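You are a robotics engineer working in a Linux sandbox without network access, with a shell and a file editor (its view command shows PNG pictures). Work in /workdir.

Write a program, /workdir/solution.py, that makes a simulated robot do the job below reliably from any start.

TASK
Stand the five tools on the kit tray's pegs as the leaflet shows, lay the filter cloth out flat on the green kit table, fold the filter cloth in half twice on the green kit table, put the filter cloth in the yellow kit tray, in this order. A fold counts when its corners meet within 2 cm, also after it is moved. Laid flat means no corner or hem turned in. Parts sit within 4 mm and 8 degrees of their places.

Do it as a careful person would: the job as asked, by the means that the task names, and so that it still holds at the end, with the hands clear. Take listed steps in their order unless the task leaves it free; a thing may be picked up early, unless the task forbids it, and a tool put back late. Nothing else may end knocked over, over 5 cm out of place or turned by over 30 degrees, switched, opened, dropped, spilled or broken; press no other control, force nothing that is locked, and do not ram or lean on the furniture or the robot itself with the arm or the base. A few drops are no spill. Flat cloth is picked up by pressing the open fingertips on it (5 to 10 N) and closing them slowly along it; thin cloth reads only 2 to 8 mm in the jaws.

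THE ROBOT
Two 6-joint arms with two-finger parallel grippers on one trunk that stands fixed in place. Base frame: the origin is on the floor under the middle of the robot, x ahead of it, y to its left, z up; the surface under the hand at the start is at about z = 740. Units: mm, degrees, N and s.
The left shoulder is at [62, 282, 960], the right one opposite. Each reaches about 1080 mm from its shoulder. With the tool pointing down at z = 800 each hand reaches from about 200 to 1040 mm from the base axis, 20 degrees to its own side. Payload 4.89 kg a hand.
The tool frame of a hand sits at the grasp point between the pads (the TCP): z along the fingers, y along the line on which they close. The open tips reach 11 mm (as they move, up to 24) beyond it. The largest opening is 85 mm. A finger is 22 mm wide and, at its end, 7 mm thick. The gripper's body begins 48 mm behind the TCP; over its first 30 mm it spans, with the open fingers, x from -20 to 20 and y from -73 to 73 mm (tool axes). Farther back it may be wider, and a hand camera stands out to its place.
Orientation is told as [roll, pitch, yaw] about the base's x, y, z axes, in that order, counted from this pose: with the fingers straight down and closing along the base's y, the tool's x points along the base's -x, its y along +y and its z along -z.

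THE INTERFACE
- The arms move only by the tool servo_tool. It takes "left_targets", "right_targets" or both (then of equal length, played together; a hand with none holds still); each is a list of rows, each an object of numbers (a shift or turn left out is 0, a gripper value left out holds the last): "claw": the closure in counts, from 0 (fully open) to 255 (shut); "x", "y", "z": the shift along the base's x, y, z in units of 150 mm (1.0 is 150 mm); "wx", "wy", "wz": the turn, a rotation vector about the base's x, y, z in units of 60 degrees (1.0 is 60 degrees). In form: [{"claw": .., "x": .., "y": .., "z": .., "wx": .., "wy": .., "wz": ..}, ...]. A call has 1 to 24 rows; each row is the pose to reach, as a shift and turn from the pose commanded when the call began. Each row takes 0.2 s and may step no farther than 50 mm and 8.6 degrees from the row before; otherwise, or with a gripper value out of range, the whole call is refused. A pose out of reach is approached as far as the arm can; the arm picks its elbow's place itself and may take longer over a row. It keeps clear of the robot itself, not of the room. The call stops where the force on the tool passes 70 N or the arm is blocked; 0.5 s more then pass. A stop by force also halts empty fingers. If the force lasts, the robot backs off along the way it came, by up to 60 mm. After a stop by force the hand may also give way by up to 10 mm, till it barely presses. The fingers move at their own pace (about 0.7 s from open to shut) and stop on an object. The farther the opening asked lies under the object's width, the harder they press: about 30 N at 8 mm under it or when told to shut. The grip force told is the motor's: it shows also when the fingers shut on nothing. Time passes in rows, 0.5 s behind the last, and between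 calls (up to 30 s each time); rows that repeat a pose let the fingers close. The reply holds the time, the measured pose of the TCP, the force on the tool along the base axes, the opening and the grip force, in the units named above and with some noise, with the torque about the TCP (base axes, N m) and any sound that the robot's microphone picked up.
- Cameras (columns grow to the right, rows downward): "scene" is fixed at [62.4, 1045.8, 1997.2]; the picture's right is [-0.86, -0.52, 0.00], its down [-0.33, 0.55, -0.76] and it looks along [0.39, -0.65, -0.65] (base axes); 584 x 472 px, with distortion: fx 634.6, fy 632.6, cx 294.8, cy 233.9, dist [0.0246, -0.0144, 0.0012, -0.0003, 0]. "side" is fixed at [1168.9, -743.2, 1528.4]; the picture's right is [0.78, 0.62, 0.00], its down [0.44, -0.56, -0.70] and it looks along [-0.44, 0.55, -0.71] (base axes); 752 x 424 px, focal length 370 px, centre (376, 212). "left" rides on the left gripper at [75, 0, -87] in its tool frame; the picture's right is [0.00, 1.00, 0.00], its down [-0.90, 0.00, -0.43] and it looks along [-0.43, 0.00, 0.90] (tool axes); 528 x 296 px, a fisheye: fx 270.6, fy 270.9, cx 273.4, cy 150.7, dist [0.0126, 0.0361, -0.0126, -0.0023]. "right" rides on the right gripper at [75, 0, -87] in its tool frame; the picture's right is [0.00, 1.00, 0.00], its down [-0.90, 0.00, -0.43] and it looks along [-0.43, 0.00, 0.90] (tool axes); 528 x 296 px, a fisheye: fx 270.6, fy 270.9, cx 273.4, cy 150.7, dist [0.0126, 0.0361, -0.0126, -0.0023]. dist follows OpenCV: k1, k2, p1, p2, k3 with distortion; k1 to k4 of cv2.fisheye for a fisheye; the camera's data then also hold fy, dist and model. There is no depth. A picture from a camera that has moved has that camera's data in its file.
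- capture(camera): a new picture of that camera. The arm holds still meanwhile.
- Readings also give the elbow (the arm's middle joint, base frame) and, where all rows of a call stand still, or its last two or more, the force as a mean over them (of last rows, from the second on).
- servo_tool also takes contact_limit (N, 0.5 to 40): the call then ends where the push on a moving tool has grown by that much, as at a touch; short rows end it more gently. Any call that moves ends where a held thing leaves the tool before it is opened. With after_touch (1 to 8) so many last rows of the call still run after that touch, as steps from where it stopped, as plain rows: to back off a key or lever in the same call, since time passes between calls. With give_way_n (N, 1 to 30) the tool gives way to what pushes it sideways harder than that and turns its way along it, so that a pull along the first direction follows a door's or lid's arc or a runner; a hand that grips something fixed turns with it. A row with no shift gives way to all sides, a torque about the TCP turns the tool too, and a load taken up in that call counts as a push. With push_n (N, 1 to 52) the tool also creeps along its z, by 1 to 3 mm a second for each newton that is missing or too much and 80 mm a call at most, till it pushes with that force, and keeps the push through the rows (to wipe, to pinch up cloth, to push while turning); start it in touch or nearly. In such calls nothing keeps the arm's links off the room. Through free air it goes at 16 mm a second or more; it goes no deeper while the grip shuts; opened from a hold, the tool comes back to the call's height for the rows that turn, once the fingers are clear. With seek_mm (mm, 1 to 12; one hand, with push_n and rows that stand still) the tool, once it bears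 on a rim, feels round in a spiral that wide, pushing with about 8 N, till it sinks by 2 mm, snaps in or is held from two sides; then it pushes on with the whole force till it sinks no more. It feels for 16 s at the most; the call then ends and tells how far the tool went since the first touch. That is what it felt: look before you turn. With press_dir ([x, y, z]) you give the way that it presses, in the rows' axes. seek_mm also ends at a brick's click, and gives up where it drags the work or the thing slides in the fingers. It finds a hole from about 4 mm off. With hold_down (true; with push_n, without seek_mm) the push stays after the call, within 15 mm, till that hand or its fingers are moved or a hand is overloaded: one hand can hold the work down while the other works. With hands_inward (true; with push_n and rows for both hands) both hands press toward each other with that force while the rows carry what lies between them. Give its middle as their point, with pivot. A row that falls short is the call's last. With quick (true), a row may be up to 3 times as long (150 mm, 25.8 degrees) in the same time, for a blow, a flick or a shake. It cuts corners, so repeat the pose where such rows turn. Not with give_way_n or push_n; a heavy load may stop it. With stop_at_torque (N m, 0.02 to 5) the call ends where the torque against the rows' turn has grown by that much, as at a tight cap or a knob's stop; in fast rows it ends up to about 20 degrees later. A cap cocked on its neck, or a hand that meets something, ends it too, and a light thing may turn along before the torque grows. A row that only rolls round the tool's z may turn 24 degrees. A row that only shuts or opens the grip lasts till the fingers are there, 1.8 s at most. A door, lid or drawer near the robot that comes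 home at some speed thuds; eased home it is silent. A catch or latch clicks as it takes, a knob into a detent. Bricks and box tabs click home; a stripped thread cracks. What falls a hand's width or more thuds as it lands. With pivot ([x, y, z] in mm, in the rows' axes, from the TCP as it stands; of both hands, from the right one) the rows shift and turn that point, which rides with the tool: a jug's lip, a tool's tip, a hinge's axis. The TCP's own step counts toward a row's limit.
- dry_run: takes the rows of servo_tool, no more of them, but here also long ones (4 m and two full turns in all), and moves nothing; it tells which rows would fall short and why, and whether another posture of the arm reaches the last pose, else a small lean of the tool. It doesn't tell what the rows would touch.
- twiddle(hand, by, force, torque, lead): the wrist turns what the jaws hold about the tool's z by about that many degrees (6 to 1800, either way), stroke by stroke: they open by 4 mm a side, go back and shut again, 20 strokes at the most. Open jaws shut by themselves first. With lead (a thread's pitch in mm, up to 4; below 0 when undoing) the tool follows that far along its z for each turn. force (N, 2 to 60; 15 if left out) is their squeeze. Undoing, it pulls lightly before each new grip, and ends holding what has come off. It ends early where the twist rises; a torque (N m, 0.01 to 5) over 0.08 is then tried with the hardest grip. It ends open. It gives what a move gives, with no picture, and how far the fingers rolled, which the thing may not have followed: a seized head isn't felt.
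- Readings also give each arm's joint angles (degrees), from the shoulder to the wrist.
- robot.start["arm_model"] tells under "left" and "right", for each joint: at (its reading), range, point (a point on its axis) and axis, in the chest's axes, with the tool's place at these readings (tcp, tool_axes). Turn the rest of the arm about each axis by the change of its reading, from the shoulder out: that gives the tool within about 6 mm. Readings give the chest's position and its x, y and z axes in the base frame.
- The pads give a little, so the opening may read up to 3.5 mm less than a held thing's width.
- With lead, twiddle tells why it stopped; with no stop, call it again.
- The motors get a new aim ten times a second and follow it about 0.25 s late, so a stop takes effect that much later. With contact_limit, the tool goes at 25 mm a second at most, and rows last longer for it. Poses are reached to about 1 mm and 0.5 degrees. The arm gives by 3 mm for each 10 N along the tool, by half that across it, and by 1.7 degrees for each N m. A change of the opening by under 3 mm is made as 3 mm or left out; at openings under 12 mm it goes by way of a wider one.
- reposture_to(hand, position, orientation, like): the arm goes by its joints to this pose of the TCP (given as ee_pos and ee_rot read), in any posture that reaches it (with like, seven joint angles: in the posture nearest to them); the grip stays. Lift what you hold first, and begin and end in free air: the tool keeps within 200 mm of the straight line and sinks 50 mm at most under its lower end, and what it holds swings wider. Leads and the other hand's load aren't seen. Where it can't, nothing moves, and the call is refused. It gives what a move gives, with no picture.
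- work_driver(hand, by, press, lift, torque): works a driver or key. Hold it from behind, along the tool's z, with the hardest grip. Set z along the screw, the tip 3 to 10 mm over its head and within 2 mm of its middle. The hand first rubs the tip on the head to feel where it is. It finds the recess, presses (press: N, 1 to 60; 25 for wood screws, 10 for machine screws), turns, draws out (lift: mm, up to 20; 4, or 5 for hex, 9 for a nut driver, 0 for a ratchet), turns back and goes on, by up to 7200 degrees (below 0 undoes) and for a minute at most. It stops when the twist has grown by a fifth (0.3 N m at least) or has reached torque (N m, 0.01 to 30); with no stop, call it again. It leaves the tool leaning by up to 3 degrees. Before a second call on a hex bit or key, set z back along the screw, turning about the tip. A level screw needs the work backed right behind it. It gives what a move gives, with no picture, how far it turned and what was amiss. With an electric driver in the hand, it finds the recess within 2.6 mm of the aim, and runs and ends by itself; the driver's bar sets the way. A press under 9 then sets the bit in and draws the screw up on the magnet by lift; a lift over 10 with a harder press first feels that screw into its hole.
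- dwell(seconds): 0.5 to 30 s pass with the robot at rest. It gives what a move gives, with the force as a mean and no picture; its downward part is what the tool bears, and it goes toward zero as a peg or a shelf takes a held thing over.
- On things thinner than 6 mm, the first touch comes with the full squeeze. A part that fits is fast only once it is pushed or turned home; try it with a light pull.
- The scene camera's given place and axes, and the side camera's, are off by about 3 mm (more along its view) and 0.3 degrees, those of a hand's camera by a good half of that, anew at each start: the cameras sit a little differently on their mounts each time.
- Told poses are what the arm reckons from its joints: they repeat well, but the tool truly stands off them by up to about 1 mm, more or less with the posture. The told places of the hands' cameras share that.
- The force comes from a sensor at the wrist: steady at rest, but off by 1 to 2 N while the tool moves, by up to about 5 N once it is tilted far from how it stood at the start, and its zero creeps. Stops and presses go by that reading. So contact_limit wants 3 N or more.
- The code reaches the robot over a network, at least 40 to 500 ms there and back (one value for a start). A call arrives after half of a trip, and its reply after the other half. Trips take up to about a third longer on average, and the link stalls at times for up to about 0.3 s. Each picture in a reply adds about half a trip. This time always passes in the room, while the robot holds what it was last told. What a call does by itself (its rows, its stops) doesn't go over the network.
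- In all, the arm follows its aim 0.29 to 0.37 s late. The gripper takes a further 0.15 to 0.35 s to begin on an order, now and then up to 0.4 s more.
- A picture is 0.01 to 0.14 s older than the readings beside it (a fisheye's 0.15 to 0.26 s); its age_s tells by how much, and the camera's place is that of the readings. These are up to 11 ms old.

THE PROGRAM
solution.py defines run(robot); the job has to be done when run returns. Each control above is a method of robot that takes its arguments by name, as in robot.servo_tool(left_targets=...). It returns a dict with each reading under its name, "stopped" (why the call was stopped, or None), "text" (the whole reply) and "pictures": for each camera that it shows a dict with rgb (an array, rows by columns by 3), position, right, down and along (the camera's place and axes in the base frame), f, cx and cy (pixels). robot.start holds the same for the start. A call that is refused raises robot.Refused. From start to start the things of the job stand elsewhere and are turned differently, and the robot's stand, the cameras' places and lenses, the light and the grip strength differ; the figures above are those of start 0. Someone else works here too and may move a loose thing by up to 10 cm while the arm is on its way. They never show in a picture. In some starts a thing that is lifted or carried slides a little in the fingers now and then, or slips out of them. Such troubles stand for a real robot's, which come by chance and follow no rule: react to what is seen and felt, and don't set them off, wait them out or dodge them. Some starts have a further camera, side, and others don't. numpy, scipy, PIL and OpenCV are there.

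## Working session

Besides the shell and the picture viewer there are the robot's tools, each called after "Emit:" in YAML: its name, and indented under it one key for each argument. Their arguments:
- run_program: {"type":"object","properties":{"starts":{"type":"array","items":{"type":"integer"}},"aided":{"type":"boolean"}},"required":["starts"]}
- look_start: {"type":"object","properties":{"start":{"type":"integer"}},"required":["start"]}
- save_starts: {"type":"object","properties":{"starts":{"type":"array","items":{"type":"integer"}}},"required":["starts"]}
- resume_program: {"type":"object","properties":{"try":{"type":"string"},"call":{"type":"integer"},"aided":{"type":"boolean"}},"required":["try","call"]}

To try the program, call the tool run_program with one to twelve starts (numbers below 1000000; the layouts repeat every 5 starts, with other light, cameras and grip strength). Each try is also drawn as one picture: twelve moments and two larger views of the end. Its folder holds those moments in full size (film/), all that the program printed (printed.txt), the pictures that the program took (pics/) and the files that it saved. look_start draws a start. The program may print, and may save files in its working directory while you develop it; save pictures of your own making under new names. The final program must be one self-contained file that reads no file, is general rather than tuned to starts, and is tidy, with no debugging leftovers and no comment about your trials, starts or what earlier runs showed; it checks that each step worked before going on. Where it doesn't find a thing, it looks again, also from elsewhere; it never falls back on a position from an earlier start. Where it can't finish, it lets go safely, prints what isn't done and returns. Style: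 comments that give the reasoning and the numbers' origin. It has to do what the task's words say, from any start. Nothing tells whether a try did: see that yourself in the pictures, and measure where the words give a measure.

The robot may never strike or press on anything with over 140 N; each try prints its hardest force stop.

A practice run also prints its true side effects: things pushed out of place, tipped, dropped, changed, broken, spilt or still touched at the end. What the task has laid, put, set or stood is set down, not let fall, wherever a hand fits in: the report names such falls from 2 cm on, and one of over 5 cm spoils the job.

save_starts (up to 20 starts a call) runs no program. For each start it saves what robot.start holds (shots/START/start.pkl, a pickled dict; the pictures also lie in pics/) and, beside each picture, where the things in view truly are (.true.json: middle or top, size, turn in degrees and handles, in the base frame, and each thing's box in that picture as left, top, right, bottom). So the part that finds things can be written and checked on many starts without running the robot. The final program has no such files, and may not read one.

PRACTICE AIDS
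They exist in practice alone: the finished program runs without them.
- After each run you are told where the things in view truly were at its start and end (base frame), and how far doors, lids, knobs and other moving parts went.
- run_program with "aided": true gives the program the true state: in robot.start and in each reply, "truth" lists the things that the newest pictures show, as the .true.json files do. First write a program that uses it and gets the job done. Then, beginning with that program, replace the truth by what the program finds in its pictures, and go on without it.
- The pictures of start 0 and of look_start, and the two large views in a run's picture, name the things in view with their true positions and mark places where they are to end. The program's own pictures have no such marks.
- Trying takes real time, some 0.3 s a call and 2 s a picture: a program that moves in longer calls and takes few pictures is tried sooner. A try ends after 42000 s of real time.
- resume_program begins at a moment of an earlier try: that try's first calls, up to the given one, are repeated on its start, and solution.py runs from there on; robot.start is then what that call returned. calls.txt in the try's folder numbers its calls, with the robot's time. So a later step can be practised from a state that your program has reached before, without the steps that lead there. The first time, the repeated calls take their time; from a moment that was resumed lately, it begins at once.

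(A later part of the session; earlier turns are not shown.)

```bash
cd /workdir; cat src/50_cloth.py
```

```text
# --------------------------------------------------------------------------
# Handling cloth: pinching it up, leading it through the air and laying it down.
# --------------------------------------------------------------------------
# A pinch draws this much cloth up into a ridge.  Its outer finger stands just inside the hem, 8 mm, since a
# finger that comes from outside rides over the cloth; and half its width and 5 mm from the side.
SPAN, HEM, INSET = 40.0, 48.0, 16.0
# A press begins with the fingertips this far over the table.
HOVER = 4.0
# A wiping finger is two layers of cloth higher than the other, and ends this far inside the cloth's edge.
SKIM, WIPED = 2.8, 12.0
# From this height, at which a pinched hem is still clear of the table, the hands go down and back as far.
SWEEP = 34.0
# Cloth that is led down from that height comes to lie about this much farther ahead.
PULL = 14.0
# A layer of cloth reads 1.2 mm in the jaws, four of them 3 mm or more.
ONE_LAYER = 0.7
LAYERS = (ONE_LAYER, 2.15, 2.5)
# At the table's edge the tips come this near to it, and have drawn back by this much when they close.
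EDGE_GAP, EDGE_RETREAT = 5.0, 4.0
# The wrist's end stop lets the hands lean by 70 degrees there; the opening clears a fold's loop, 25 mm high.
EDGE_LEAN, EDGE_OPENING = 60.0, 74.0
# The lower fingertip's way there, as (back, height).  Any lower, it could hook under the 30 mm top.  A drooping hem
# meets the pad end on and would buckle if it were pushed straight up, so the pad keeps outside that hem's arc.
SCOOP = [(0, -26), (1, -24), (3, -20), (6, -14), (9, -7), (9, -2), (6.5, 1), (EDGE_RETREAT, 3)]
# Cloth that is caught on the bin comes off under about 16 N; the bin, held halfway along, then needs twice that.
TUG, STEADYING = 18.0, 48.0


def around(box, by):
    """The points that lie so far outside a box's walls."""
    return CELLS[np.abs(box_distance(box.place, box.half, CELLS) - by) < CELL / 2]


class ClothHands:
    def __init__(self, bench):
        self.bench = bench
        self.rig = bench.rig
        # For each hand that holds cloth: the point between its fingertips, and its rotation.
        self.held = {}
        # Whether the finger next to the cloth's edge is the one on the tool's +y (1) or -y (-1).
        self.outer = {}

    def holds(self, hand):
        """Fingers that have lost the cloth may stay a little apart, but no longer squeeze."""
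        return self.rig.gap(hand) > ONE_LAYER and self.rig.squeeze(hand) > 1.5

    def plan_grips(self, wishes, span=SPAN, turn=0.0, pivot=None):
        """Cost and rotations of the best way to pinch at {hand: (spot, outer finger's bearing)}.

        The hands may have to `turn` together afterwards, with their middle over `pivot`.
        They lean only about the line on which the fingers close, so that both tips bear on the cloth.
        """
        obstacles = self.bench.obstacles()
        middle = above(np.mean([spot for spot, _ in wishes.values()], axis=0), 0)
        stages = [(middle, yawed(0))] + [(above(pivot, 0), yawed(share * turn)) for share in (0, 0.2, 0.5, 1) if turn]
        options = []
        for hand, (spot, way) in wishes.items():
            options.append([])
            for yaw, lean in itertools.product((way - 90, way + 90), range(-36, 37, 4)):
                pos, rot = tips_at(above(spot + span / 2 * heading(way), 0), facing(yaw, lean), span)
                roll = wrap(yaw - outward(hand, spot) - 10 * SIDE[hand])
                roll = max(abs(roll), abs(roll + turn))
                room = clearance(obstacles, *hand_spheres(pos, rot, span))
                # In the end the camera had better stand out to the left, away from the tools.
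                cost = abs(lean) + 0.05 * roll + 200 * (roll > 150) + 5 * max(15 - room, 0) + 15 * (wrap(yaw + turn) > 0)
                if room > 4 and reach_margin(hand, pos + 50 * UP, rot) > 6:
                    options[-1].append((cost, rot, [(at + turned.apply(pos - middle), turned * rot) for at, turned in stages]))
        for choice in sorted(itertools.product(*options), key=lambda choice: sum(grip[0] for grip in choice))[:500]:
            if len(choice) == 1 or all(arms_apart(*poses) > 16 for poses in zip(choice[0][2], choice[1][2])):
                return sum(grip[0] for grip in choice), {hand: grip[1] for hand, grip in zip(wishes, choice)}
        return np.inf, None

    def press(self, rows, force=6.0):
        """Play up to 20 rows while the fingertips bear on the cloth.  They first stand still, as a press may creep in at 3 mm/s."""
        return self.rig.play({hand: poses[:1] * 4 + poses for hand, poses in rows.items()}, push_n=force, press_dir=[0, 0, -1])

    def pinch(self, spots, rots, ways=None, down=False):
        """Press open fingertips on the cloth and close them on the spots.

        With `ways`, the outer fingers' bearings, the inner fingers stand still and only the hem is drawn in.
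        Fingers that are `down` already only bend a crease, and need not end up holding anything.
        """
        def pose(hand, height, gap):
            back = 0.0 if ways is None else gap / 2 * heading(ways[hand])
            return tips_at(above(spots[hand] + back, height + self.bench.floor(spots[hand])), rots[hand], SPAN)
        stopped = not down and self.rig.follow({hand: [pose(hand, 45, SPAN), pose(hand, HOVER, SPAN)] for hand in spots}, gap=SPAN)
        if stopped:
            raise Trouble(stopped)
        gaps = [*np.linspace(SPAN, 0, 6 if ways is None else 7)]
        # The fingers lag the arm by about a row.
        rows = list(zip([SPAN] + gaps, gaps + [0.0] * (ways is not None)))
        stopped = self.press({hand: [(*pose(hand, HOVER, before), gap) for before, gap in rows] for hand in spots}, 7.0)
        for hand, spot in spots.items():
            self.held[hand] = (above(spot, 3 + self.bench.floor(spot)), rots[hand])
            self.outer[hand] = 1.0 if ways is None else np.sign(tool_axes(rots[hand])[:2, 1] @ heading(ways[hand]))
        if stopped or not down and min(map(self.rig.gap, spots)) < ONE_LAYER:
            raise Trouble(stopped or "the pinch has missed the cloth")

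    def take_edge(self, spots, rots, least):
        """Take cloth that droops over the table's edge by its faces: the lower finger lifts it, the upper comes down on it.

        `rots` are the hands' rotations before they lean, with the fingers closing across the edge.
        """
        rig = self.rig
        leaning = {hand: facing(0, EDGE_LEAN) * rot for hand, rot in rots.items()}

        def pose(hand, back, height, gap=EDGE_OPENING):
            """By where the lower fingertip is."""
            _, across, along = tool_axes(leaning[hand]).T
            tip = above(spots[hand] - (back, 0), height)
            return tip + gap / 2 * np.sign(across[2]) * across - tip_reach(gap) * along, leaning[hand]
        ways = {hand: [(above(spot - (75, 0), 130), rots[hand]), pose(hand, 50, SCOOP[0][1])] for hand, spot in spots.items()}
        self.bench.travel({hand: way[0] for hand, way in ways.items()}, EDGE_OPENING)
        # The fingers lag the arm by about a row.
        gaps = np.linspace(EDGE_OPENING, 0, 19)
        rows = list(zip(SCOOP + SCOOP[-1:] * len(gaps), gaps, [*gaps[1:], 0.0]))
        stopped = (rig.follow(ways)
                   or rig.follow({hand: [pose(hand, *SCOOP[0])] for hand in spots}, speed=90)
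                   or rig.play({hand: [(*pose(hand, *tip, before), gap) for tip, before, gap in rows] for hand in spots}))
        if stopped or min(map(rig.gap, spots)) < least:
            rig.jaws({hand: 40.0 for hand in spots})
            rig.follow({hand: way[::-1] for hand, way in ways.items()})
            raise Trouble(stopped or "the fingers have missed the cloth at the table's edge")
        self.held = {hand: (above(spot - (EDGE_RETREAT, 0), -3), leaning[hand]) for hand, spot in spots.items()}

    def lift_out(self, cells):
        """Lift the cloth, which covers these cells, out of the bin, while the other hand holds that down by its rim."""
        box = self.bench.bin
        (hand, (point, _)), = self.held.items()
        other = OTHER[hand]
        press = min(around(box, -5), key=lambda at: dist(at, point[:2] + (-60, 120 * SIDE[other]))
                    - 3 * min(np.linalg.norm(cells - at, axis=1).min(), 30))
        # The hand leans away from the other one and bears on an edge of its tips; open, they would fold.
        way = outward(other, press) - 20 * SIDE[other]
        pose = reaching(other, above(press + 10 * heading(way), box.height + 5), facing(way, 30))
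        self.bench.travel({other: pose}, 0.0, lowest=130)
        self.rig.play({other: [(*pose, None)] * 5}, push_n=STEADYING, press_dir=[0, 0, -1], hold_down=True)
        try:
            self.draw_free(hand)
        finally:
            # The first 30 mm only take the press off.
            self.rig.play({other: [(self.rig.pos(other) + rise * UP, pose[1], None) for rise in (30, 60)]})

    def draw_free(self, hand):
        """The cloth may be caught on a wall.  Its pull then tells where, and it is drawn off upward from outside that wall."""
        rig, box = self.rig, self.bench.bin
        point, rot = self.held[hand]
        limit = TUG / 2
        for _ in range(6):
            way = [reaching(hand, at, rot) for at in np.linspace(point, above(point, 410), 8)[1:]]
            stopped = rig.follow({hand: way}, contact_limit=limit)
            self.held[hand] = point, _ = rig.tips(hand), rot
            if not self.holds(hand):
                raise Trouble("the cloth has slipped from the fingers")
            if not stopped:
                return
            taut = rig.steady_force(hand)
            self.lead({hand: (point - 30 * UP, rot)})
            pull = taut - rig.steady_force(hand)
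            print("pull", pull, point)  # DBG
            if pull[2] < -2:
                snag = (point + pull * (TABLE_Z + box.height / 2 - point[2]) / pull[2])[:2]
                overs = (np.r_[at, point[2] - 30] for at in sorted(around(box, 30), key=lambda at: dist(at, snag)))
                over = next(at for at in overs if arms_apart(**{**rig.aim, hand: reaching(hand, at, rot)}) > 12)
                print("snag", snag, over)  # DBG
                self.lead({hand: (over, rot)})
                limit = TUG
            point, _ = self.held[hand]
        raise Beyond("the cloth is caught in its bin")

    def middle(self):
        return np.mean([point[:2] for point, _ in self.held.values()], axis=0)

    def station(self, middle, height, across=None, rots=None):
        """The holding hands about a middle, as far apart as they are; `across` is the bearing from right to left."""
        half = np.zeros(2) if len(self.held) == 1 else (self.held["left"][0] - self.held["right"][0])[:2] / 2
        half = half if across is None else np.linalg.norm(half) * heading(across)
        return {hand: (above(middle + SIDE[hand] * half, height), (rots or {}).get(hand, rot))
                for hand, (_, rot) in self.held.items()}

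    def lead(self, *stations, speed=200.0):
        """Take the cloth through some stations; two hands swing round each other and so keep it taut."""
        paths = {hand: [] for hand in self.held}
        for goal in stations:
            first, last = (np.array([station[hand][0] for hand in paths]) for station in (self.held, goal))
            turn = max(np.degrees((goal[hand][1] * self.held[hand][1].inv()).magnitude()) for hand in paths)
            count = 1 + int(max(np.linalg.norm(last - first, axis=1).max() / (0.2 * speed), turn / 7.5))
            for share in np.arange(1, count + 1) / count:
                points = first + (last - first) * share
                if len(paths) == 2:
                    width = dist(*first) + (dist(*last) - dist(*first)) * share
                    points = points.mean(axis=0) + (points - points.mean(axis=0)) * width / dist(*points)
                for hand, point in zip(paths, points):
                    paths[hand].append(reaching(hand, point, between(self.held[hand], goal[hand], share)[1]))
            self.held = dict(goal)
        stopped = self.rig.follow(paths, speed=245, gap=0.0)
        if stopped or not all(map(self.holds, paths)):
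            raise Trouble(stopped or "the cloth has slipped from the fingers")

    def width(self):
        return dist(self.held["left"][0], self.held["right"][0])

    def stretch(self, most):
        """Draw the hands apart until the cloth pulls back."""
        across = unit(self.held["left"][0] - self.held["right"][0])
        before, step = dist(*map(self.rig.pos, HANDS)), (most - self.width()) / 2 * across
        self.rig.follow({hand: [(self.rig.aim[hand][0] + SIDE[hand] * step, self.rig.aim[hand][1])] for hand in HANDS},
                        speed=20, contact_limit=3.5)
        # The stop comes a little late, by some 3 mm for each hand.
        gained = (dist(*map(self.rig.pos, HANDS)) - before) / 2 - 3
        self.held = {hand: (point + SIDE[hand] * gained * across, rot) for hand, (point, rot) in self.held.items()}

    def touch_down(self, way, end, hanging, rots=None, low=10.0, flatter=1.0):
        """Lay hanging cloth out toward a bearing.

        The hands go ahead faster than they sink, which sweeps the lower edge back before it can tuck under.
        """
        steps = ((hanging + 52, hanging + 25), (hanging - 8, hanging - 14), (24, low + 13), (0, low))
        stations = [self.station(end - flatter * back * heading(way), height, rots=rots) for back, height in steps]
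        height = max(min(hanging + 30, 330), *(point[2] - TABLE_Z for point, _ in self.held.values()))
        self.lead(self.station(self.middle(), height), stations[0])
        self.lead(*stations[1:], speed=170)

    def rise(self, hands, by=55.0):
        for hand in hands:
            self.held.pop(hand, None)
        poses = {hand: (self.rig.aim[hand][0] + by * UP, self.rig.aim[hand][1]) for hand in hands}
        self.rig.follow({hand: [(pos, within_reach(hand, pos, rot))] for hand, (pos, rot) in poses.items()})

    def release(self, *hands):
        self.rig.jaws({hand: 55.0 for hand in hands})
        self.rise(hands, 70.0)

    def unpinch(self, span=SPAN + 4):
        """Undo a pinch: the fingers open while they press, which smooths the ridge out.  The inner ones stand still."""
        gaps = [None, *np.linspace(0, span, 1 + int(span / 7))[1:], span]
        rows = {}
        for hand in self.held:
            pos, rot = self.rig.aim[hand]
            out = np.r_[unit(self.outer[hand] * tool_axes(rot)[:2, 1]), 0.0]
            rows[hand] = [(pos + out * (before or 0.0) / 2, rot, gap) for before, gap in zip([0.0] + gaps, gaps)]
        self.press(rows, 5.0)
        self.rise(list(rows))

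    def settle(self, way):
        """End a laying toward a bearing.

        The pinched hem hangs straight down.  A short way back sweeps it outward, but leaves a pleat behind the fingers.
        Just over the table they go ahead again, which pulls that out.
        """
        end = self.middle()
        self.lead(self.station(end - SWEEP * heading(way), 5), self.station(end + PULL * heading(way), 4), speed=80)
        self.unpinch(SPAN + 16)

    def wipe(self, hand, spot, way, rot, length):
        """One finger holds the cloth down at a spot.  The other skims away from it and turns back what lies in its way.

        If that finger bore on the cloth, it would drag it along.  The hand stays down afterwards.
        """
        def pose(gap, back=0.0):
            tilted = facing(0, min(np.degrees(np.arctan2(SKIM, gap + 7)), 4.0), way) * rot
            return tips_at(above(spot + (gap / 2 - back) * heading(way), HOVER), tilted, gap)
        gaps = [*np.linspace(12, length, int(length / 4.4))]
        # The fingers come down well behind a flap that may be standing up.
        self.bench.travel_alone(hand, *pose(gaps[0], 15.0), gap=gaps[0])
        self.rig.move(hand, *pose(gaps[0]))
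        self.press({hand: [(*pose(before), gap) for before, gap in zip(gaps[:1] + gaps, gaps + gaps[-1:])]}, 10.0)

    def sweep_off(self, way):
        """Let go of a fold; the rear finger pushes it over, so that it falls ahead and not back on the cloth."""
        self.rig.jaws({hand: 22.0 for hand in self.held})
        ahead = np.r_[42 * heading(way), 3.0]
        self.rig.follow({hand: [reaching(hand, point + ahead + rise * UP, rot) for rise in (0, 45)]
                         for hand, (point, rot) in self.held.items()}, speed=150)
        self.held = {}

    def slide(self, spots, start, goal, rots, gap=0.0):
        """Press fingertips on the cloth, and draw it over the table from one place (x, y, yaw) to another."""
        by, turn = (goal - start)[:2], goal[2] - start[2]
        shares = np.r_[np.linspace(0, 1, 2 + min(int(max(np.linalg.norm(by) / 12, abs(turn) / 4)), 17)), 1.0]
        rows = {}
        for hand, spot in spots.items():
            turns = [yawed(share * turn) for share in shares]
            points = [above(start[:2] + share * by, HOVER) + turned.apply([*(spot - start[:2]), 0]) for share, turned in zip(shares, turns)]
            # The hand leans throughout by as much as the farthest point asks.
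            far, turned = max(zip(points, turns), key=lambda pair: dist(pair[0], arm_base(hand)))
            rot = turned.inv() * reaching(hand, far + 40 * UP, turned * rots[hand])[1]
            rows[hand] = [(*tips_at(point, turned * rot, gap), None) for point, turned in zip(points, turns)]
        self.bench.travel({hand: poses[0][:2] for hand, poses in rows.items()}, gap)
        self.press(rows)
        self.rise(list(rows))
```

```bash
cd /workdir; sed -n 1,270p src/55_clothwork.py
```

```text
# --------------------------------------------------------------------------
# The cloth's steps.  Hung from two points, the cloth sheds every fold that the fingers don't hold,
# and the table's edge combs it out.  So each laying shows better places to take it for the next.
# --------------------------------------------------------------------------
# The cloth's sides after 0, 1 and 2 folds.
FOLDED = [[(LONG, SHORT)], [(SHORT, LONG / 2), (LONG, SHORT / 2)], [(LONG / 2, SHORT / 2)]]
# The flaw of a stack of corners that are about 15 mm apart.
FANNED = 200.0
# An end that is laid over comes to lie so much farther ahead than its length in the jaws tells: the bend under the
# fingers unrolls.  Two layers bend more widely, and stowing shifts their upper half ahead by some 3 mm more.
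UNROLLS = (9.0, 17.0)
# A corner that is taken along its bisector is held this far from its tip.
EAR = 55.0
# Upright and side by side, the hands reach this far ahead.
UPRIGHT_REACH = 882.0
# The open cloth keeps this far from the table's edge, so that its near corners show and can be pinched.
MARGIN = 20.0
# At the table's edge the cameras stand out to the sides, and the wrists lean apart.
APART = {hand: facing(-90 * SIDE[hand], 8) for hand in HANDS}
# Folded once and twice, the cloth stands out this far over the table's edge and droops by less than 10 mm.
OVERHANGS = (24.5, 32.0)
# There the fingers keep this far from a side, and this far from a fold, whose loop would jam between them.
EDGE_INSET, FOLD_INSET = 19.0, 28.0


def corner_grip(tip, end):
    """The spot and the outer finger's bearing for a corner at the first (-1) or last (1) end of an edge, or alone (0)."""
    way = tip.way - 45 * end
    return tip.point - (HEM if end else EAR) * heading(way) - end * INSET * heading(way + 90), way


class ClothWork:
    def __init__(self, bench):
        self.bench = bench
        self.rig = bench.rig
        self.hands = ClothHands(bench)
        self.near = None
        self.in_bin = True
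        # Where the bin stood, and whether it still has to make room.
        self.bin_home = None
        self.cramped = True
        # How many folds have been made since the cloth was seen flat.
        self.folds = 0
        # Which way the sides now face by which it was held, back to the last laying that opened it further.
        self.tried = []
        # The share of the cloth that lay open at each look, and what was done to it since it was last laid.
        self.shares = []
        self.wiped = []
        self.drawn_in = 0
        self.turned = 0

    def tray_side(self):
        return self.bench.tray.solid(self.bench.tray.place)[..., 1].max()

    def lane(self):
        """Where the cloth is hung up to be opened: midway between tray and bin, and not left of the robot."""
        box = self.bench.bin
        y = 0.0 if box.place is None else (self.tray_side() + box.solid(box.place)[..., 1].min()) / 2
        return np.array([self.bench.front + 100, min(y, 0.0)])

    # ---- looking ----

    def overview(self, follow=2):
        """The outline from as close as the cloth's size allows, by two views in which the fingers hide different parts.

        The views are moved after the cloth up to `follow` times.
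        """
        bench, pictures = self.bench, []
        ahead, aside, height = ((100, 95, 280), (-10, 70, 215), (20, 50, 150))[self.folds]
        x = np.clip(self.near[0] + ahead, bench.front + 100, bench.front + 145 + 55 * self.folds)
        hand = "left" if self.near[1] > 60 else "right"
        for side in (-1, 1):
            pos = above((x, self.near[1] + side * aside), height)
            bench.travel_alone(hand, pos, within_reach(hand, pos, facing(30 * side, -14)), gap=0.0)
            pictures.append(self.rig.picture(hand))
            bench.gauge_front(pictures[-1])
        bench.follow_boxes(pictures)
        outline = Outline(bench, pictures, self.near, bench.floor(self.near) + 1 + 3 * self.folds)
        if not follow:
            return outline
        off, self.near = abs(outline.middle[1] - self.near[1]), outline.middle
        return outline if off < 100 else self.overview(follow - 1)

    def search(self):
        """Find the cloth anywhere on the table, by what it hides at the height of a heap's girth."""
        bench = self.bench
        near = self.near if self.near is not None else bench.heap[0][:2] if bench.heap is not None else MEETING
        try:
            outline = Outline(bench, bench.look_over(2), near, 25.0)
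        except Trouble:
            outline = Outline(bench, bench.look_over(len(LOOKOUTS)), near)
        self.near, self.in_bin = outline.middle, bench.over_bin(outline.cells)
        return outline

    def folds_seen(self, outline):
        """Whether the outline is that of the cloth flat or neatly folded, as it should be by now."""
        place, sides, corners = outline.rectangle()
        excess = min(sides - FOLDED[self.folds], key=np.linalg.norm)
        unseen = np.sum((outline.votes == 0) & (inside_box(np.r_[place, sides], CELLS) > 0))
        fill = (len(outline.cells) + unseen) * CELL ** 2 / sides.prod()
        print("folds", self.folds, "excess", excess, "fill %.3f" % fill, "flaws", [int(c.flaw) for c in corners], place, unseen)  # DBG
        outside = box_distance(self.bench.tray.place, self.bench.tray.half, outline.cells)
        on_wall = outside.min() < -3 and outside.max() > 3
        # Halves that miss each other by 20 mm make a side 10 mm too long; in the end the misses of both folds add up.
        leeway = 7.5 if self.folds == 2 else 9.0
        return (np.abs(excess).max() < leeway and fill > (0.96 if self.folds else 0.975) and not on_wall
                and max(tip.flaw for tip in corners) < (FANNED if self.folds else CLEAN))

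    # ---- taking hold ----

    def plan_corners(self, corners, turn=0.0):
        wishes = {hand: corner_grip(*corner) for hand, corner in corners.items()}
        # Both fingers have to stand on the bare table, and a tip at its edge is only where the cloth hangs over.
        points = np.array([spot + out * heading(way) for spot, way in wishes.values() for out in (0, SPAN)])
        nearest = min(*points[:, 0], *(tip.point[0] for tip, _ in corners.values()))
        if nearest < self.bench.front + 6 or self.bench.room(points).min() < 20:
            return np.inf, None
        return self.hands.plan_grips(wishes, turn=turn, pivot=self.lane())

    def take_corners(self, corners, turn=0.0):
        """Pinch {hand: (tip, end)}, after a last look at each from close by."""
        _, rots = self.plan_corners(corners, turn)
        self.bench.travel({hand: reaching(hand, above(tip.point - 25 * heading(tip.way), 60), rots[hand], MAX_GAP)
                           for hand, (tip, _) in corners.items()}, MAX_GAP)
        spots, ways = {}, {}
        for hand, (tip, end) in corners.items():
            outline = Outline(self.bench, [self.rig.picture(hand)], tip.point)
            seen = outline.corner(tip.point, tip.way)
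            print(hand, "corner", tip.point, int(tip.way), int(tip.flaw), "->", seen.point, int(seen.way), int(seen.flaw))  # DBG
            if np.linalg.norm(outline.cells - tip.point, axis=1).min() > 45:
                raise Trouble("the cloth is no longer where it was")
            if seen.flaw > 1.5 * CLEAN or dist(seen.point, tip.point) > 10:
                seen = tip
            spots[hand], ways[hand] = corner_grip(tip._replace(point=seen.point), end)
        self.hands.pinch(spots, rots, ways)

    def take_heap(self):
        """Take a fold of the heap, as high up as there is one, and well away from any wall under it."""
        bench, outline = self.bench, self.search()
        bench.heap = None
        hand = "left" if outline.middle[1] > -120 else "right"
        cells, depth = outline.cells, outline.depths
        walls = np.min([box_distance(place, half, cells) for place, half, _ in bench.obstacles()], axis=0)
        far = np.linalg.norm(cells - arm_base(hand)[:2], axis=1) - 890
        spot = cells[np.argmax(np.minimum(depth, 45) + 2 * np.minimum(walls, 50) - 0.3 * np.maximum(far, 0))]
        rot = reaching(hand, above(spot, 100), facing(outward(hand, spot)))[1]
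        bench.travel_alone(hand, *tips_at(above(spot, 100), rot), gap=52.0, lowest=130)
        picture = self.rig.picture(hand)
        seen = picture.sample(picture.classes, level(cells[depth > depth.max() / 2][None], 25))
        print("heap bare", np.isin(seen, [GREEN, BLUE]).sum() / max((seen != HIDDEN).sum(), 1))  # DBG
        if np.isin(seen, [GREEN, BLUE]).sum() > 0.2 * (seen != HIDDEN).sum():
            raise Trouble("the cloth is no longer where it was")
        for height in (40.0, 20.0):
            self.rig.move(hand, *tips_at(above(spot, height), rot), contact_limit=TOUCH)
            self.rig.jaws({hand: 0.0})
            if self.rig.gap(hand) > ONE_LAYER:
                # On a thick fold the fingers stop at a light squeeze; shut anew from close by, they give their full one.
                if self.rig.squeeze(hand) < 18:
                    self.rig.jaws({hand: self.rig.gap(hand) + 4.5})
                    self.rig.jaws({hand: 0.0})
                self.hands.held[hand], self.hands.outer[hand] = (above(spot, height), rot), 1.0
                break
            self.rig.jaws({hand: 52.0})
        else:
            self.hands.pinch({hand: spot}, {hand: rot})
        if self.in_bin:
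            self.hands.lift_out(cells)
            self.in_bin = False

    def empty_bin(self):
        self.bench.gauge_box(self.bench.bin)
        if self.bin_home is None:
            self.bin_home = self.bench.bin.place
        self.take_heap()

    def make_room(self):
        """The open cloth barely fits between tray and bin, so the bin waits at the table's left end meanwhile."""
        bench = self.bench
        if bench.bin.place is not None:
            aside = min(GRID[bench.top][:, 1].max() - 30 - bench.bin.half[1], 400.0)
            bench.slide_bin(np.array([bench.front + 360, aside, 0.0]))
        self.cramped = False

    def put_bin_back(self):
        return self.bin_home is None or self.bench.slide_bin(self.bin_home)

    # ---- opening it ----

    def lay_in_line(self):
        """The one holding hand lays the cloth out along the table's front, toward the tray."""
        hand, = self.hands.held
        end = np.array([self.bench.front + 130, self.tray_side() + 110])
        self.bench.park(OTHER[hand])
        self.hands.touch_down(-90, end, 400.0, rots={hand: facing(0)}, low=14.0, flatter=1.2)
        self.hands.release(hand)
        self.near, self.tried, self.drawn_in, self.folds = end + (0, 140), [], 0, 0

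    def lay_open(self, way, side):
        """Hang the cloth between the hands, and lay it out away from the robot (0) or toward it (180).

        `side` is the length of the side that they hold, or None if it is no whole side.
        """
        hands, front, y = self.hands, self.bench.front, self.lane()[1]
        turn = yawed(90 - bearing(hands.held["left"][0] - hands.held["right"][0]))
        rots = {hand: turn * rot for hand, (_, rot) in hands.held.items()}
        height = LONG + SHORT - (side or SHORT) - HEM + 22
        hands.lead(hands.station(self.lane(), 0.85 * height), hands.station(self.lane(), height, 90, rots))
        if side is None or hands.width() < side - 2 * INSET - 7:
            hands.stretch(max(LONG, hands.width() + 10))
        depth = LONG + SHORT - (side or (LONG if hands.width() > SHORT else SHORT))
        self.near, self.wiped, self.drawn_in = np.array([front + MARGIN + depth / 2, y]), [], 0

        def free(x):
            """Whether the hands, which may lean, can stand open there."""
            return all(clearance(self.bench.obstacles(), *hand_spheres(*tips_at(point, rot, SPAN), SPAN)) > 12
                       for point, rot in hands.station(np.array([x, y]), 0).values())
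        if way:
            hands.touch_down(way, np.array([front + MARGIN + HEM + PULL + 6, y]), depth - HEM - PULL, low=SWEEP)
        else:
            far = max(itertools.takewhile(free, np.linspace(front + 130, UPRIGHT_REACH, 15)), default=front + 130)
            steps = ((front - 35, depth - HEM), (front - 40, 80), (far - PULL - SPAN / 2 - 8, SWEEP))
            hands.lead(*(hands.station(np.array([x, y]), height) for x, height in steps))
        hands.settle(way)

    def relay(self, outline):
        """Lay the cloth anew by the best two places to hold it; gives whether there are any.

        Costs are in square mm of flaw.  A straight stretch as long as a side is most likely a free edge, above all
        where it last hung lowest; any other one is a fold or ends in a hem, but is better than two mere tips.
        A hem only falls open when the opposite side is held, so each side gets its turn.
        """
        holds = []
        for first, last, flaw in outline.sides():
            length = dist(first.point, last.point)
            side = LONG if length > SHORT + 8 else SHORT
            miss = abs(side - length)
            holds.append((15 * min(miss, 40) + 3 * miss + 0.3 * flaw, (first, -1), (last, 1), side if miss < 16 else None))
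        for first, last in itertools.permutations(outline.tips, 2):
            length = dist(corner_grip(first, 0)[0], corner_grip(last, 0)[0])
            if length > NARROWEST and left_of(last.point - first.point) @ (outline.middle - first.point) > -25:
                holds.append((1900 - 2 * length, (first, 0), (last, 0), None))
        plans = []
        for (cost, first, last, side), way in itertools.product(holds, (0, 180)):
            out = bearing(last[0].point - first[0].point) - 90
            apart = np.abs(wrap(out - np.array(self.tried)))
            cost += 3 * np.sum(180 - apart[-1:]) + 500 * np.sum(apart[:-1] < 45)
            if abs(wrap(way - out)) < 105:
                corners = dict(zip(HANDS if way else HANDS[::-1], (first, last)))
                plans.append((cost + first[0].flaw + last[0].flaw + 0.5 * way, corners, out, way, side))
        plans.sort(key=lambda plan: plan[0])
        print("plans", *[(int(p[0]), *[p[1][h][0].point.astype(int).tolist() for h in HANDS], p[1]["left"][1], *p[3:]) for p in plans[:4]])  # DBG
        for _, corners, out, way, side in plans:
            turn = wrap(way - out)
            if self.plan_corners(corners, turn)[0] < 200:
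                self.tried.append(out)
                self.take_corners(corners, turn)
                self.lay_open(way, side)
                self.tried = [out + turn for out in self.tried]
                return True
        return False

    def smooth(self, outline):
        """Wipe out corners and hems that are turned in by too little to fall open; gives whether there were any.

        A wipe over what is turned under only drags the cloth along, by some 30 mm.  So a place gets a second
        wipe only if the first has changed it and left the cloth where it lay, and no third.
        """
        count = len(self.wiped)
        for point, way, depth, corner in outline.notches():
```

```bash
cd /workdir; sed -n 270,500p src/55_clothwork.py; cat src/60_run.py
```

```text
        for point, way, depth, corner in outline.notches():
            at = point - outline.middle
            in_vain = [abs(was - depth) < 3 or dist(middle, outline.middle) > 18 or i >= count
                       for i, (other, was, middle) in enumerate(self.wiped) if dist(at, other) < 50]
            if in_vain not in ([], [False]) or depth > 45 or point[0] > self.bench.front + BACK or len(self.wiped) > min(count + 1, 7):
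                continue
            # The flap's tip lies twice as far in as its crease.
            ear = corner and depth < 29
            length = SPAN if ear else min(2 * depth + 16, 80.0)
            spot = point - (WIPED + length) * heading(way)
            cost, rots = min((self.hands.plan_grips({hand: (spot, way)}, length) for hand in HANDS), key=lambda plan: plan[0])
            print("wipe", point, int(way), int(depth), cost)  # DBG
            if not rots:
                continue
            self.wiped.append((at, depth, outline.middle))
            (hand, rot), = rots.items()
            self.hands.wipe(hand, spot, way, rot, length)
            if ear:
                # A corner keeps its crease and springs up again, unless a pinch bends it the other way.
                self.hands.pinch({hand: spot}, rots, {hand: way}, down=True)
                self.hands.unpinch(SPAN + 8)
            else:
                self.hands.rise([hand])
        return len(self.wiped) > count

    def draw_in(self, outline):
        """Slide cloth that hangs over the table's edge onto the table, by its far corners; gives whether it did."""
        front, cells = self.bench.front, outline.cells
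        cut, inner = cells[cells[:, 0] < front + 10, 1], cells[outline.depths > min(25, 0.8 * outline.depths.max())]
        if len(cut) < 8 or self.drawn_in == 2:
            return False
        # How far it hangs over follows from its far side and its full depth; a tip does so by half its width at most.
        depth = LONG if self.drawn_in or np.ptp(cells[:, 1]) < (LONG + SHORT) / 2 else SHORT
        by = np.array([MARGIN + np.clip(front + depth - cells[:, 0].max(), 0, min(np.ptp(cut) / 2, 62)), 0.0])
        spots = {hand: inner[np.argmax(inner @ (1, SIDE[hand]))] for hand in HANDS}
        if spots["left"][1] - spots["right"][1] < NARROWEST - 20:
            spots = {"right": inner[np.argmax(inner[:, 0] - np.abs(inner[:, 1] - cut.mean()))]}
        print("draw in", by, spots)  # DBG
        self.hands.slide(spots, np.zeros(3), np.r_[by, 0], {hand: facing(-90) for hand in spots})
        self.near, self.drawn_in = self.near + by, self.drawn_in + 1
        return True

    def open_further(self, outline):
        share = len(outline.cells) * CELL ** 2 / (LONG * SHORT)
        if share > 0.87 and (self.smooth(outline) or self.turned < 2 and self.turn_over(outline)):
            return
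        self.turned = 0
        if share > max(self.shares, default=0.0) + 0.04:
            self.tried = self.tried[-1:]
        self.shares.append(share)
        # Folds that four layings have not undone are shaken up by a fresh start.
        stuck = len(self.shares) > 4 and max(self.shares[-4:]) < min(max(self.shares[:-4]) + 0.02, 0.87)
        if stuck or not self.relay(outline):
            self.shares = []
            self.take_heap()

    # ---- folding and stowing ----

    def take_side(self, outline, ends=None):
        """Slide the side that is to be folded over out over the table's edge, and take it there by its faces.

        That is the near side of the open cloth, or the left end of the folded one, whose fold then lies to the right.
        `ends` tell how far that side reaches to the left and right, if it isn't whole.  Gives the cloth's place, depth and width.
        """
        hands, front = self.hands, self.bench.front
        place, (depth, width) = outline.square()
        if self.folds == 1 and depth < width:
            place[2], depth, width = place[2] - 90, width, depth
        depth = min(LONG, SHORT, key=lambda side: abs(side - depth))
        # The right hand's camera has to pass the tools on their pegs.
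        self.near = np.array([front - OVERHANGS[0] + depth / 2, self.tray_side() + 145 + width / 2])
        self.drawn_in, ends = 0, dict(zip(HANDS, ends or (width / 2, -width / 2)))
        # One layer wrinkles unless it is pulled by its near corners.  Two are stiff enough to be turned on the spot,
        # by hands on a diagonal, since one straight behind the other would touch its wrist.
        spots = {hand: (-SIDE[hand] * depth / 4 if self.folds else 40 - depth / 2, ends[hand] - SIDE[hand] * 25) for hand in HANDS}
        for leeway in (5, 7, 9):
            rots = {hand: yawed(place[2]) * (facing(45 - 45 * SIDE[hand]) if self.folds else APART[hand]) for hand in HANDS}
            # The cloth stays about 2 mm behind the fingers.
            hands.slide({hand: from_frame(place, spots[hand]) for hand in HANDS}, place, np.r_[self.near - (2, 0), 0], rots, 30.0 * self.folds)
            place, (shown, _) = self.overview(follow=0).square()
            place[:2] = from_frame(place, ((shown - depth) / 2, 0))
            print("slid", place - np.r_[self.near, 0], shown, _)  # DBG
            if abs(place[0] - self.near[0]) + abs(place[2]) * np.radians(width / 2) < leeway:
                break
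        else:
            raise Trouble("the cloth does not slide to the table's edge")
        insets = {"left": EDGE_INSET, "right": FOLD_INSET if self.folds else EDGE_INSET}
        ys = {hand: from_frame(place, (-depth / 2, ends[hand] - SIDE[hand] * insets[hand]))[1] for hand in HANDS}
        hands.take_edge({hand: np.array([front - EDGE_GAP, y]) for hand, y in ys.items()}, APART, LAYERS[self.folds])
        return place, depth, width

    def over(self, spot, height, lean=0.0):
        """A station of the hands that hold a side by its faces."""
        return self.hands.station(np.asarray(spot), height, rots={hand: facing(0, lean) * rot for hand, rot in APART.items()})

    def turn_over(self, outline):
        """What is turned under can't be wiped out, so the near side is lifted and laid out beyond the far one.

        Gives whether that side is straight enough to be taken.
        """
        hands, front = self.hands, self.bench.front
        place, (depth, _) = outline.square()
        ends = outline.hem(place, depth)
        if abs(place[2]) > 25 or np.ptp(ends) < NARROWEST:
            return False
        self.turned += 1
        place, depth, _ = self.take_side(outline, ends)
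        self.near, self.wiped = np.array([front + MARGIN + depth / 2, place[1]]), []
        steps = ((-5, 25, 50), (30, 0.6 * depth, 20), (-35, depth + 10, 0), (-40, 80, 0),
                 (MARGIN + depth - 19, 24, 0), (MARGIN + depth - 16, 12, 0))
        hands.lead(*(self.over((front + ahead, place[1]), height, lean) for ahead, height, lean in steps))
        hands.sweep_off(0)
        return True

    def far_corner(self, hand, guess, way):
        """The corner on which a hand is to lay the one that it holds."""
        outline = Outline(self.bench, [self.rig.picture(hand)], guess, 3 * self.folds - 2)
        tip = outline.corner(outline.corner(guess, way, (8, 8, 0)).point, way)
        print(hand, "far", guess, tip.point, int(tip.way), int(tip.flaw))  # DBG
        return tip.point if tip.flaw < 4 * FANNED and dist(tip.point, guess) < 40 else guess

    def fold(self, outline):
        """One end is laid over on the other.  No corner hangs free meanwhile, and no pinch crumples the layers apart."""
        hands = self.hands
        place, depth, width = self.take_side(outline)
        ahead = heading(place[2])
        half = (place[:2] - hands.middle()) @ ahead
        asides = {hand: (point[:2] - place[:2]) @ left_of(ahead) for hand, (point, _) in hands.held.items()}
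        self.folds, self.near = self.folds + 1, from_frame(place, (depth / 4, 0))
        # The crease forms under the top of the arc.
        hands.lead(*(self.over(from_frame(place, (by, sum(asides.values()) / 2)), height, lean) for by, height, lean in (
            (4 - half, 25, 50), (-0.55 * half, 0.7 * half, 20), (0, half, 0))), speed=120)
        ends = {}
        for hand, (point, _) in hands.held.items():
            inset = (SIDE[hand] * width / 2 - asides[hand]) * left_of(ahead)
            corner = self.far_corner(hand, point[:2] + inset + (depth / 2 - EDGE_RETREAT) * ahead, place[2] + 45 * SIDE[hand])
            # As far as that has come nearer, more is in the jaws.
            in_jaws = depth - half - (corner - point[:2]) @ ahead
            ends[hand] = corner - inset - (np.clip(in_jaws, 8, 36) + UNROLLS[self.folds - 1]) * ahead
            print("in jaws", in_jaws, ends[hand])  # DBG
        top, end, across = hands.middle(), np.mean([*ends.values()], axis=0), bearing(ends["left"] - ends["right"])
        hands.lead(*(hands.station(top + share * (end - top), height, across) for share, height in (
            (0.62, 0.6 * half), (0.98, 24), (1, 12))), speed=120)
        hands.sweep_off(place[2])

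    def stow(self, outline):
        """The fold is slid out over the table's edge and taken by its faces, so that no layer can shift.

        Hung up, the layers would flare apart.  So the cloth is drawn over the table and the tray's left wall like a trailer.
        """
        bench, hands, tray = self.bench, self.hands, self.bench.tray.place
        self.drawn_in, (place, (depth, _)) = 0, outline.square()
        grip, trailing = np.array([bench.front - EDGE_GAP, self.tray_side() + 300]), depth - OVERHANGS[1] + EDGE_GAP
        hands.slide({"right": place[:2]}, place, np.r_[grip + (trailing - depth / 2, 0), 0], {"right": facing(place[2])}, 70.0)
        hands.take_edge({"right": grip}, {"right": facing(-90)}, LAYERS[2])
        # Pulled sideways at one edge, a sheet turns about the point two thirds of the way across it.
        arm = 2 / 3 * depth
        stations = [hands.station(grip + (arm - EDGE_RETREAT, 0) - arm * heading(turn), 20, rots={"right": facing(turn - 90)})
                    for turn in np.linspace(0, 90 + tray[2], 5)]
        wall = bench.tray.half[1]
        # The bend under the fingers takes up some 18 mm.
        steps = [(wall + 90, 25), (wall + 20, 66), (wall - 20, 66), (wall - 100, 42), (depth / 2 - trailing + 18, 20)]
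        stations += [hands.station(from_frame(tray, (COMPARTMENT[0], aside)), height, rots={"right": facing(tray[2])})
                     for aside, height in steps]
        self.near = from_frame(tray, COMPARTMENT)
        hands.lead(*stations, speed=150)
        hands.sweep_off(tray[2] - 90)

    def start_over(self, outline):
        """Held by two corners, a fold would stay in; hung from one point, it falls apart."""
        print("filter cloth: the fold has come out askew")
        self.folds, self.near, self.shares = 0, outline.middle, []
        self.take_heap()

    # ---- the whole step ----

    def recover(self):
        """Hands on the table let go; of hands in the air, one keeps the cloth, to lay it out anew."""
        rig, hands = self.rig, self.hands
        hands.held = {hand: (rig.tips(hand), rig.rot(hand)) for hand in hands.held}
        if any(point[2] > TABLE_Z + 18 for point, _ in hands.held.values()):
            keeper = next(filter(hands.holds, hands.held), None)
            for hand in set(hands.held) - {keeper}:
                hands.release(hand)
            if keeper and self.in_bin:
                rig.move(keeper, *reaching(keeper, above(self.near, 90), facing(outward(keeper, self.near))), contact_limit=TUG)
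                hands.release(keeper)
        elif hands.held:
            hands.unpinch()
        if not hands.held:
            self.search()

    def advance(self):
        """Look at the cloth and take it one step on; gives whether it is seen folded in the tray."""
        if self.in_bin:
            self.empty_bin()
        if self.hands.held:
            self.lay_in_line()
        if self.cramped:
            self.make_room()
        outline = self.overview()
        if self.bench.over_bin(outline.middle):
            self.in_bin = True
        elif self.folds_seen(outline):
            if self.folds == 2 and self.bench.floor(outline.middle):
                return True
            (self.fold if self.folds < 2 else self.stow)(outline)
        elif not self.draw_in(outline):
            (self.start_over if self.folds else self.open_further)(outline)
        return False

    def finish(self):
        """Lay the cloth flat, fold it twice and stow it; gives whether that worked."""
        troubled, in_vain = False, 0
        for _ in range(100):
            try:
                if troubled:
                    self.recover()
                troubled = False
                if self.advance():
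                    return True
            except Trouble as trouble:
                print(f"filter cloth: {trouble}")
                troubled = True
                in_vain += isinstance(trouble, Beyond)
                if in_vain == 3:
                    break
        return False

# --------------------------------------------------------------------------
# The job.
# --------------------------------------------------------------------------
def free_hands(rig):
    """Lower what a hand may still hold, and let go."""
    for hand in HANDS:
        if rig.squeeze(hand) > 1.5 and rig.gap(hand) > ONE_LAYER:
            rig.move(hand, above(rig.pos(hand), 30), speed=25, contact_limit=TOUCH)
            rig.jaws({hand: min(rig.gap(hand) + 30, MAX_GAP)})


def run(robot):
    bench = Bench(Rig(robot))
    tool_work, cloth_work = ToolWork(bench), ClothWork(bench)
    off_their_pegs, stowed, tidy = bench.tools, False, False
    try:
        try:
            bench.survey()
        except Trouble:
            bench.survey(len(LOOKOUTS))
        off_their_pegs = tool_work.stand_all()
        stowed = cloth_work.finish()
        off_their_pegs = tool_work.misplaced()
    except Trouble as trouble:
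        print(f"giving up: {trouble}")
    try:
        free_hands(bench.rig)
        tidy = cloth_work.put_bin_back()
        bench.travel(PARKED)
    except Trouble as trouble:
        print(f"the hands are not clear: {trouble}")
    for tool in off_their_pegs:
        print(f"not done: the {tool.name} is not seen on its peg")
    if not stowed:
        print("not done: the filter cloth is not seen folded in the tray")
    if not tidy:
        print("not done: the cloth bin is not seen back in its place")
```

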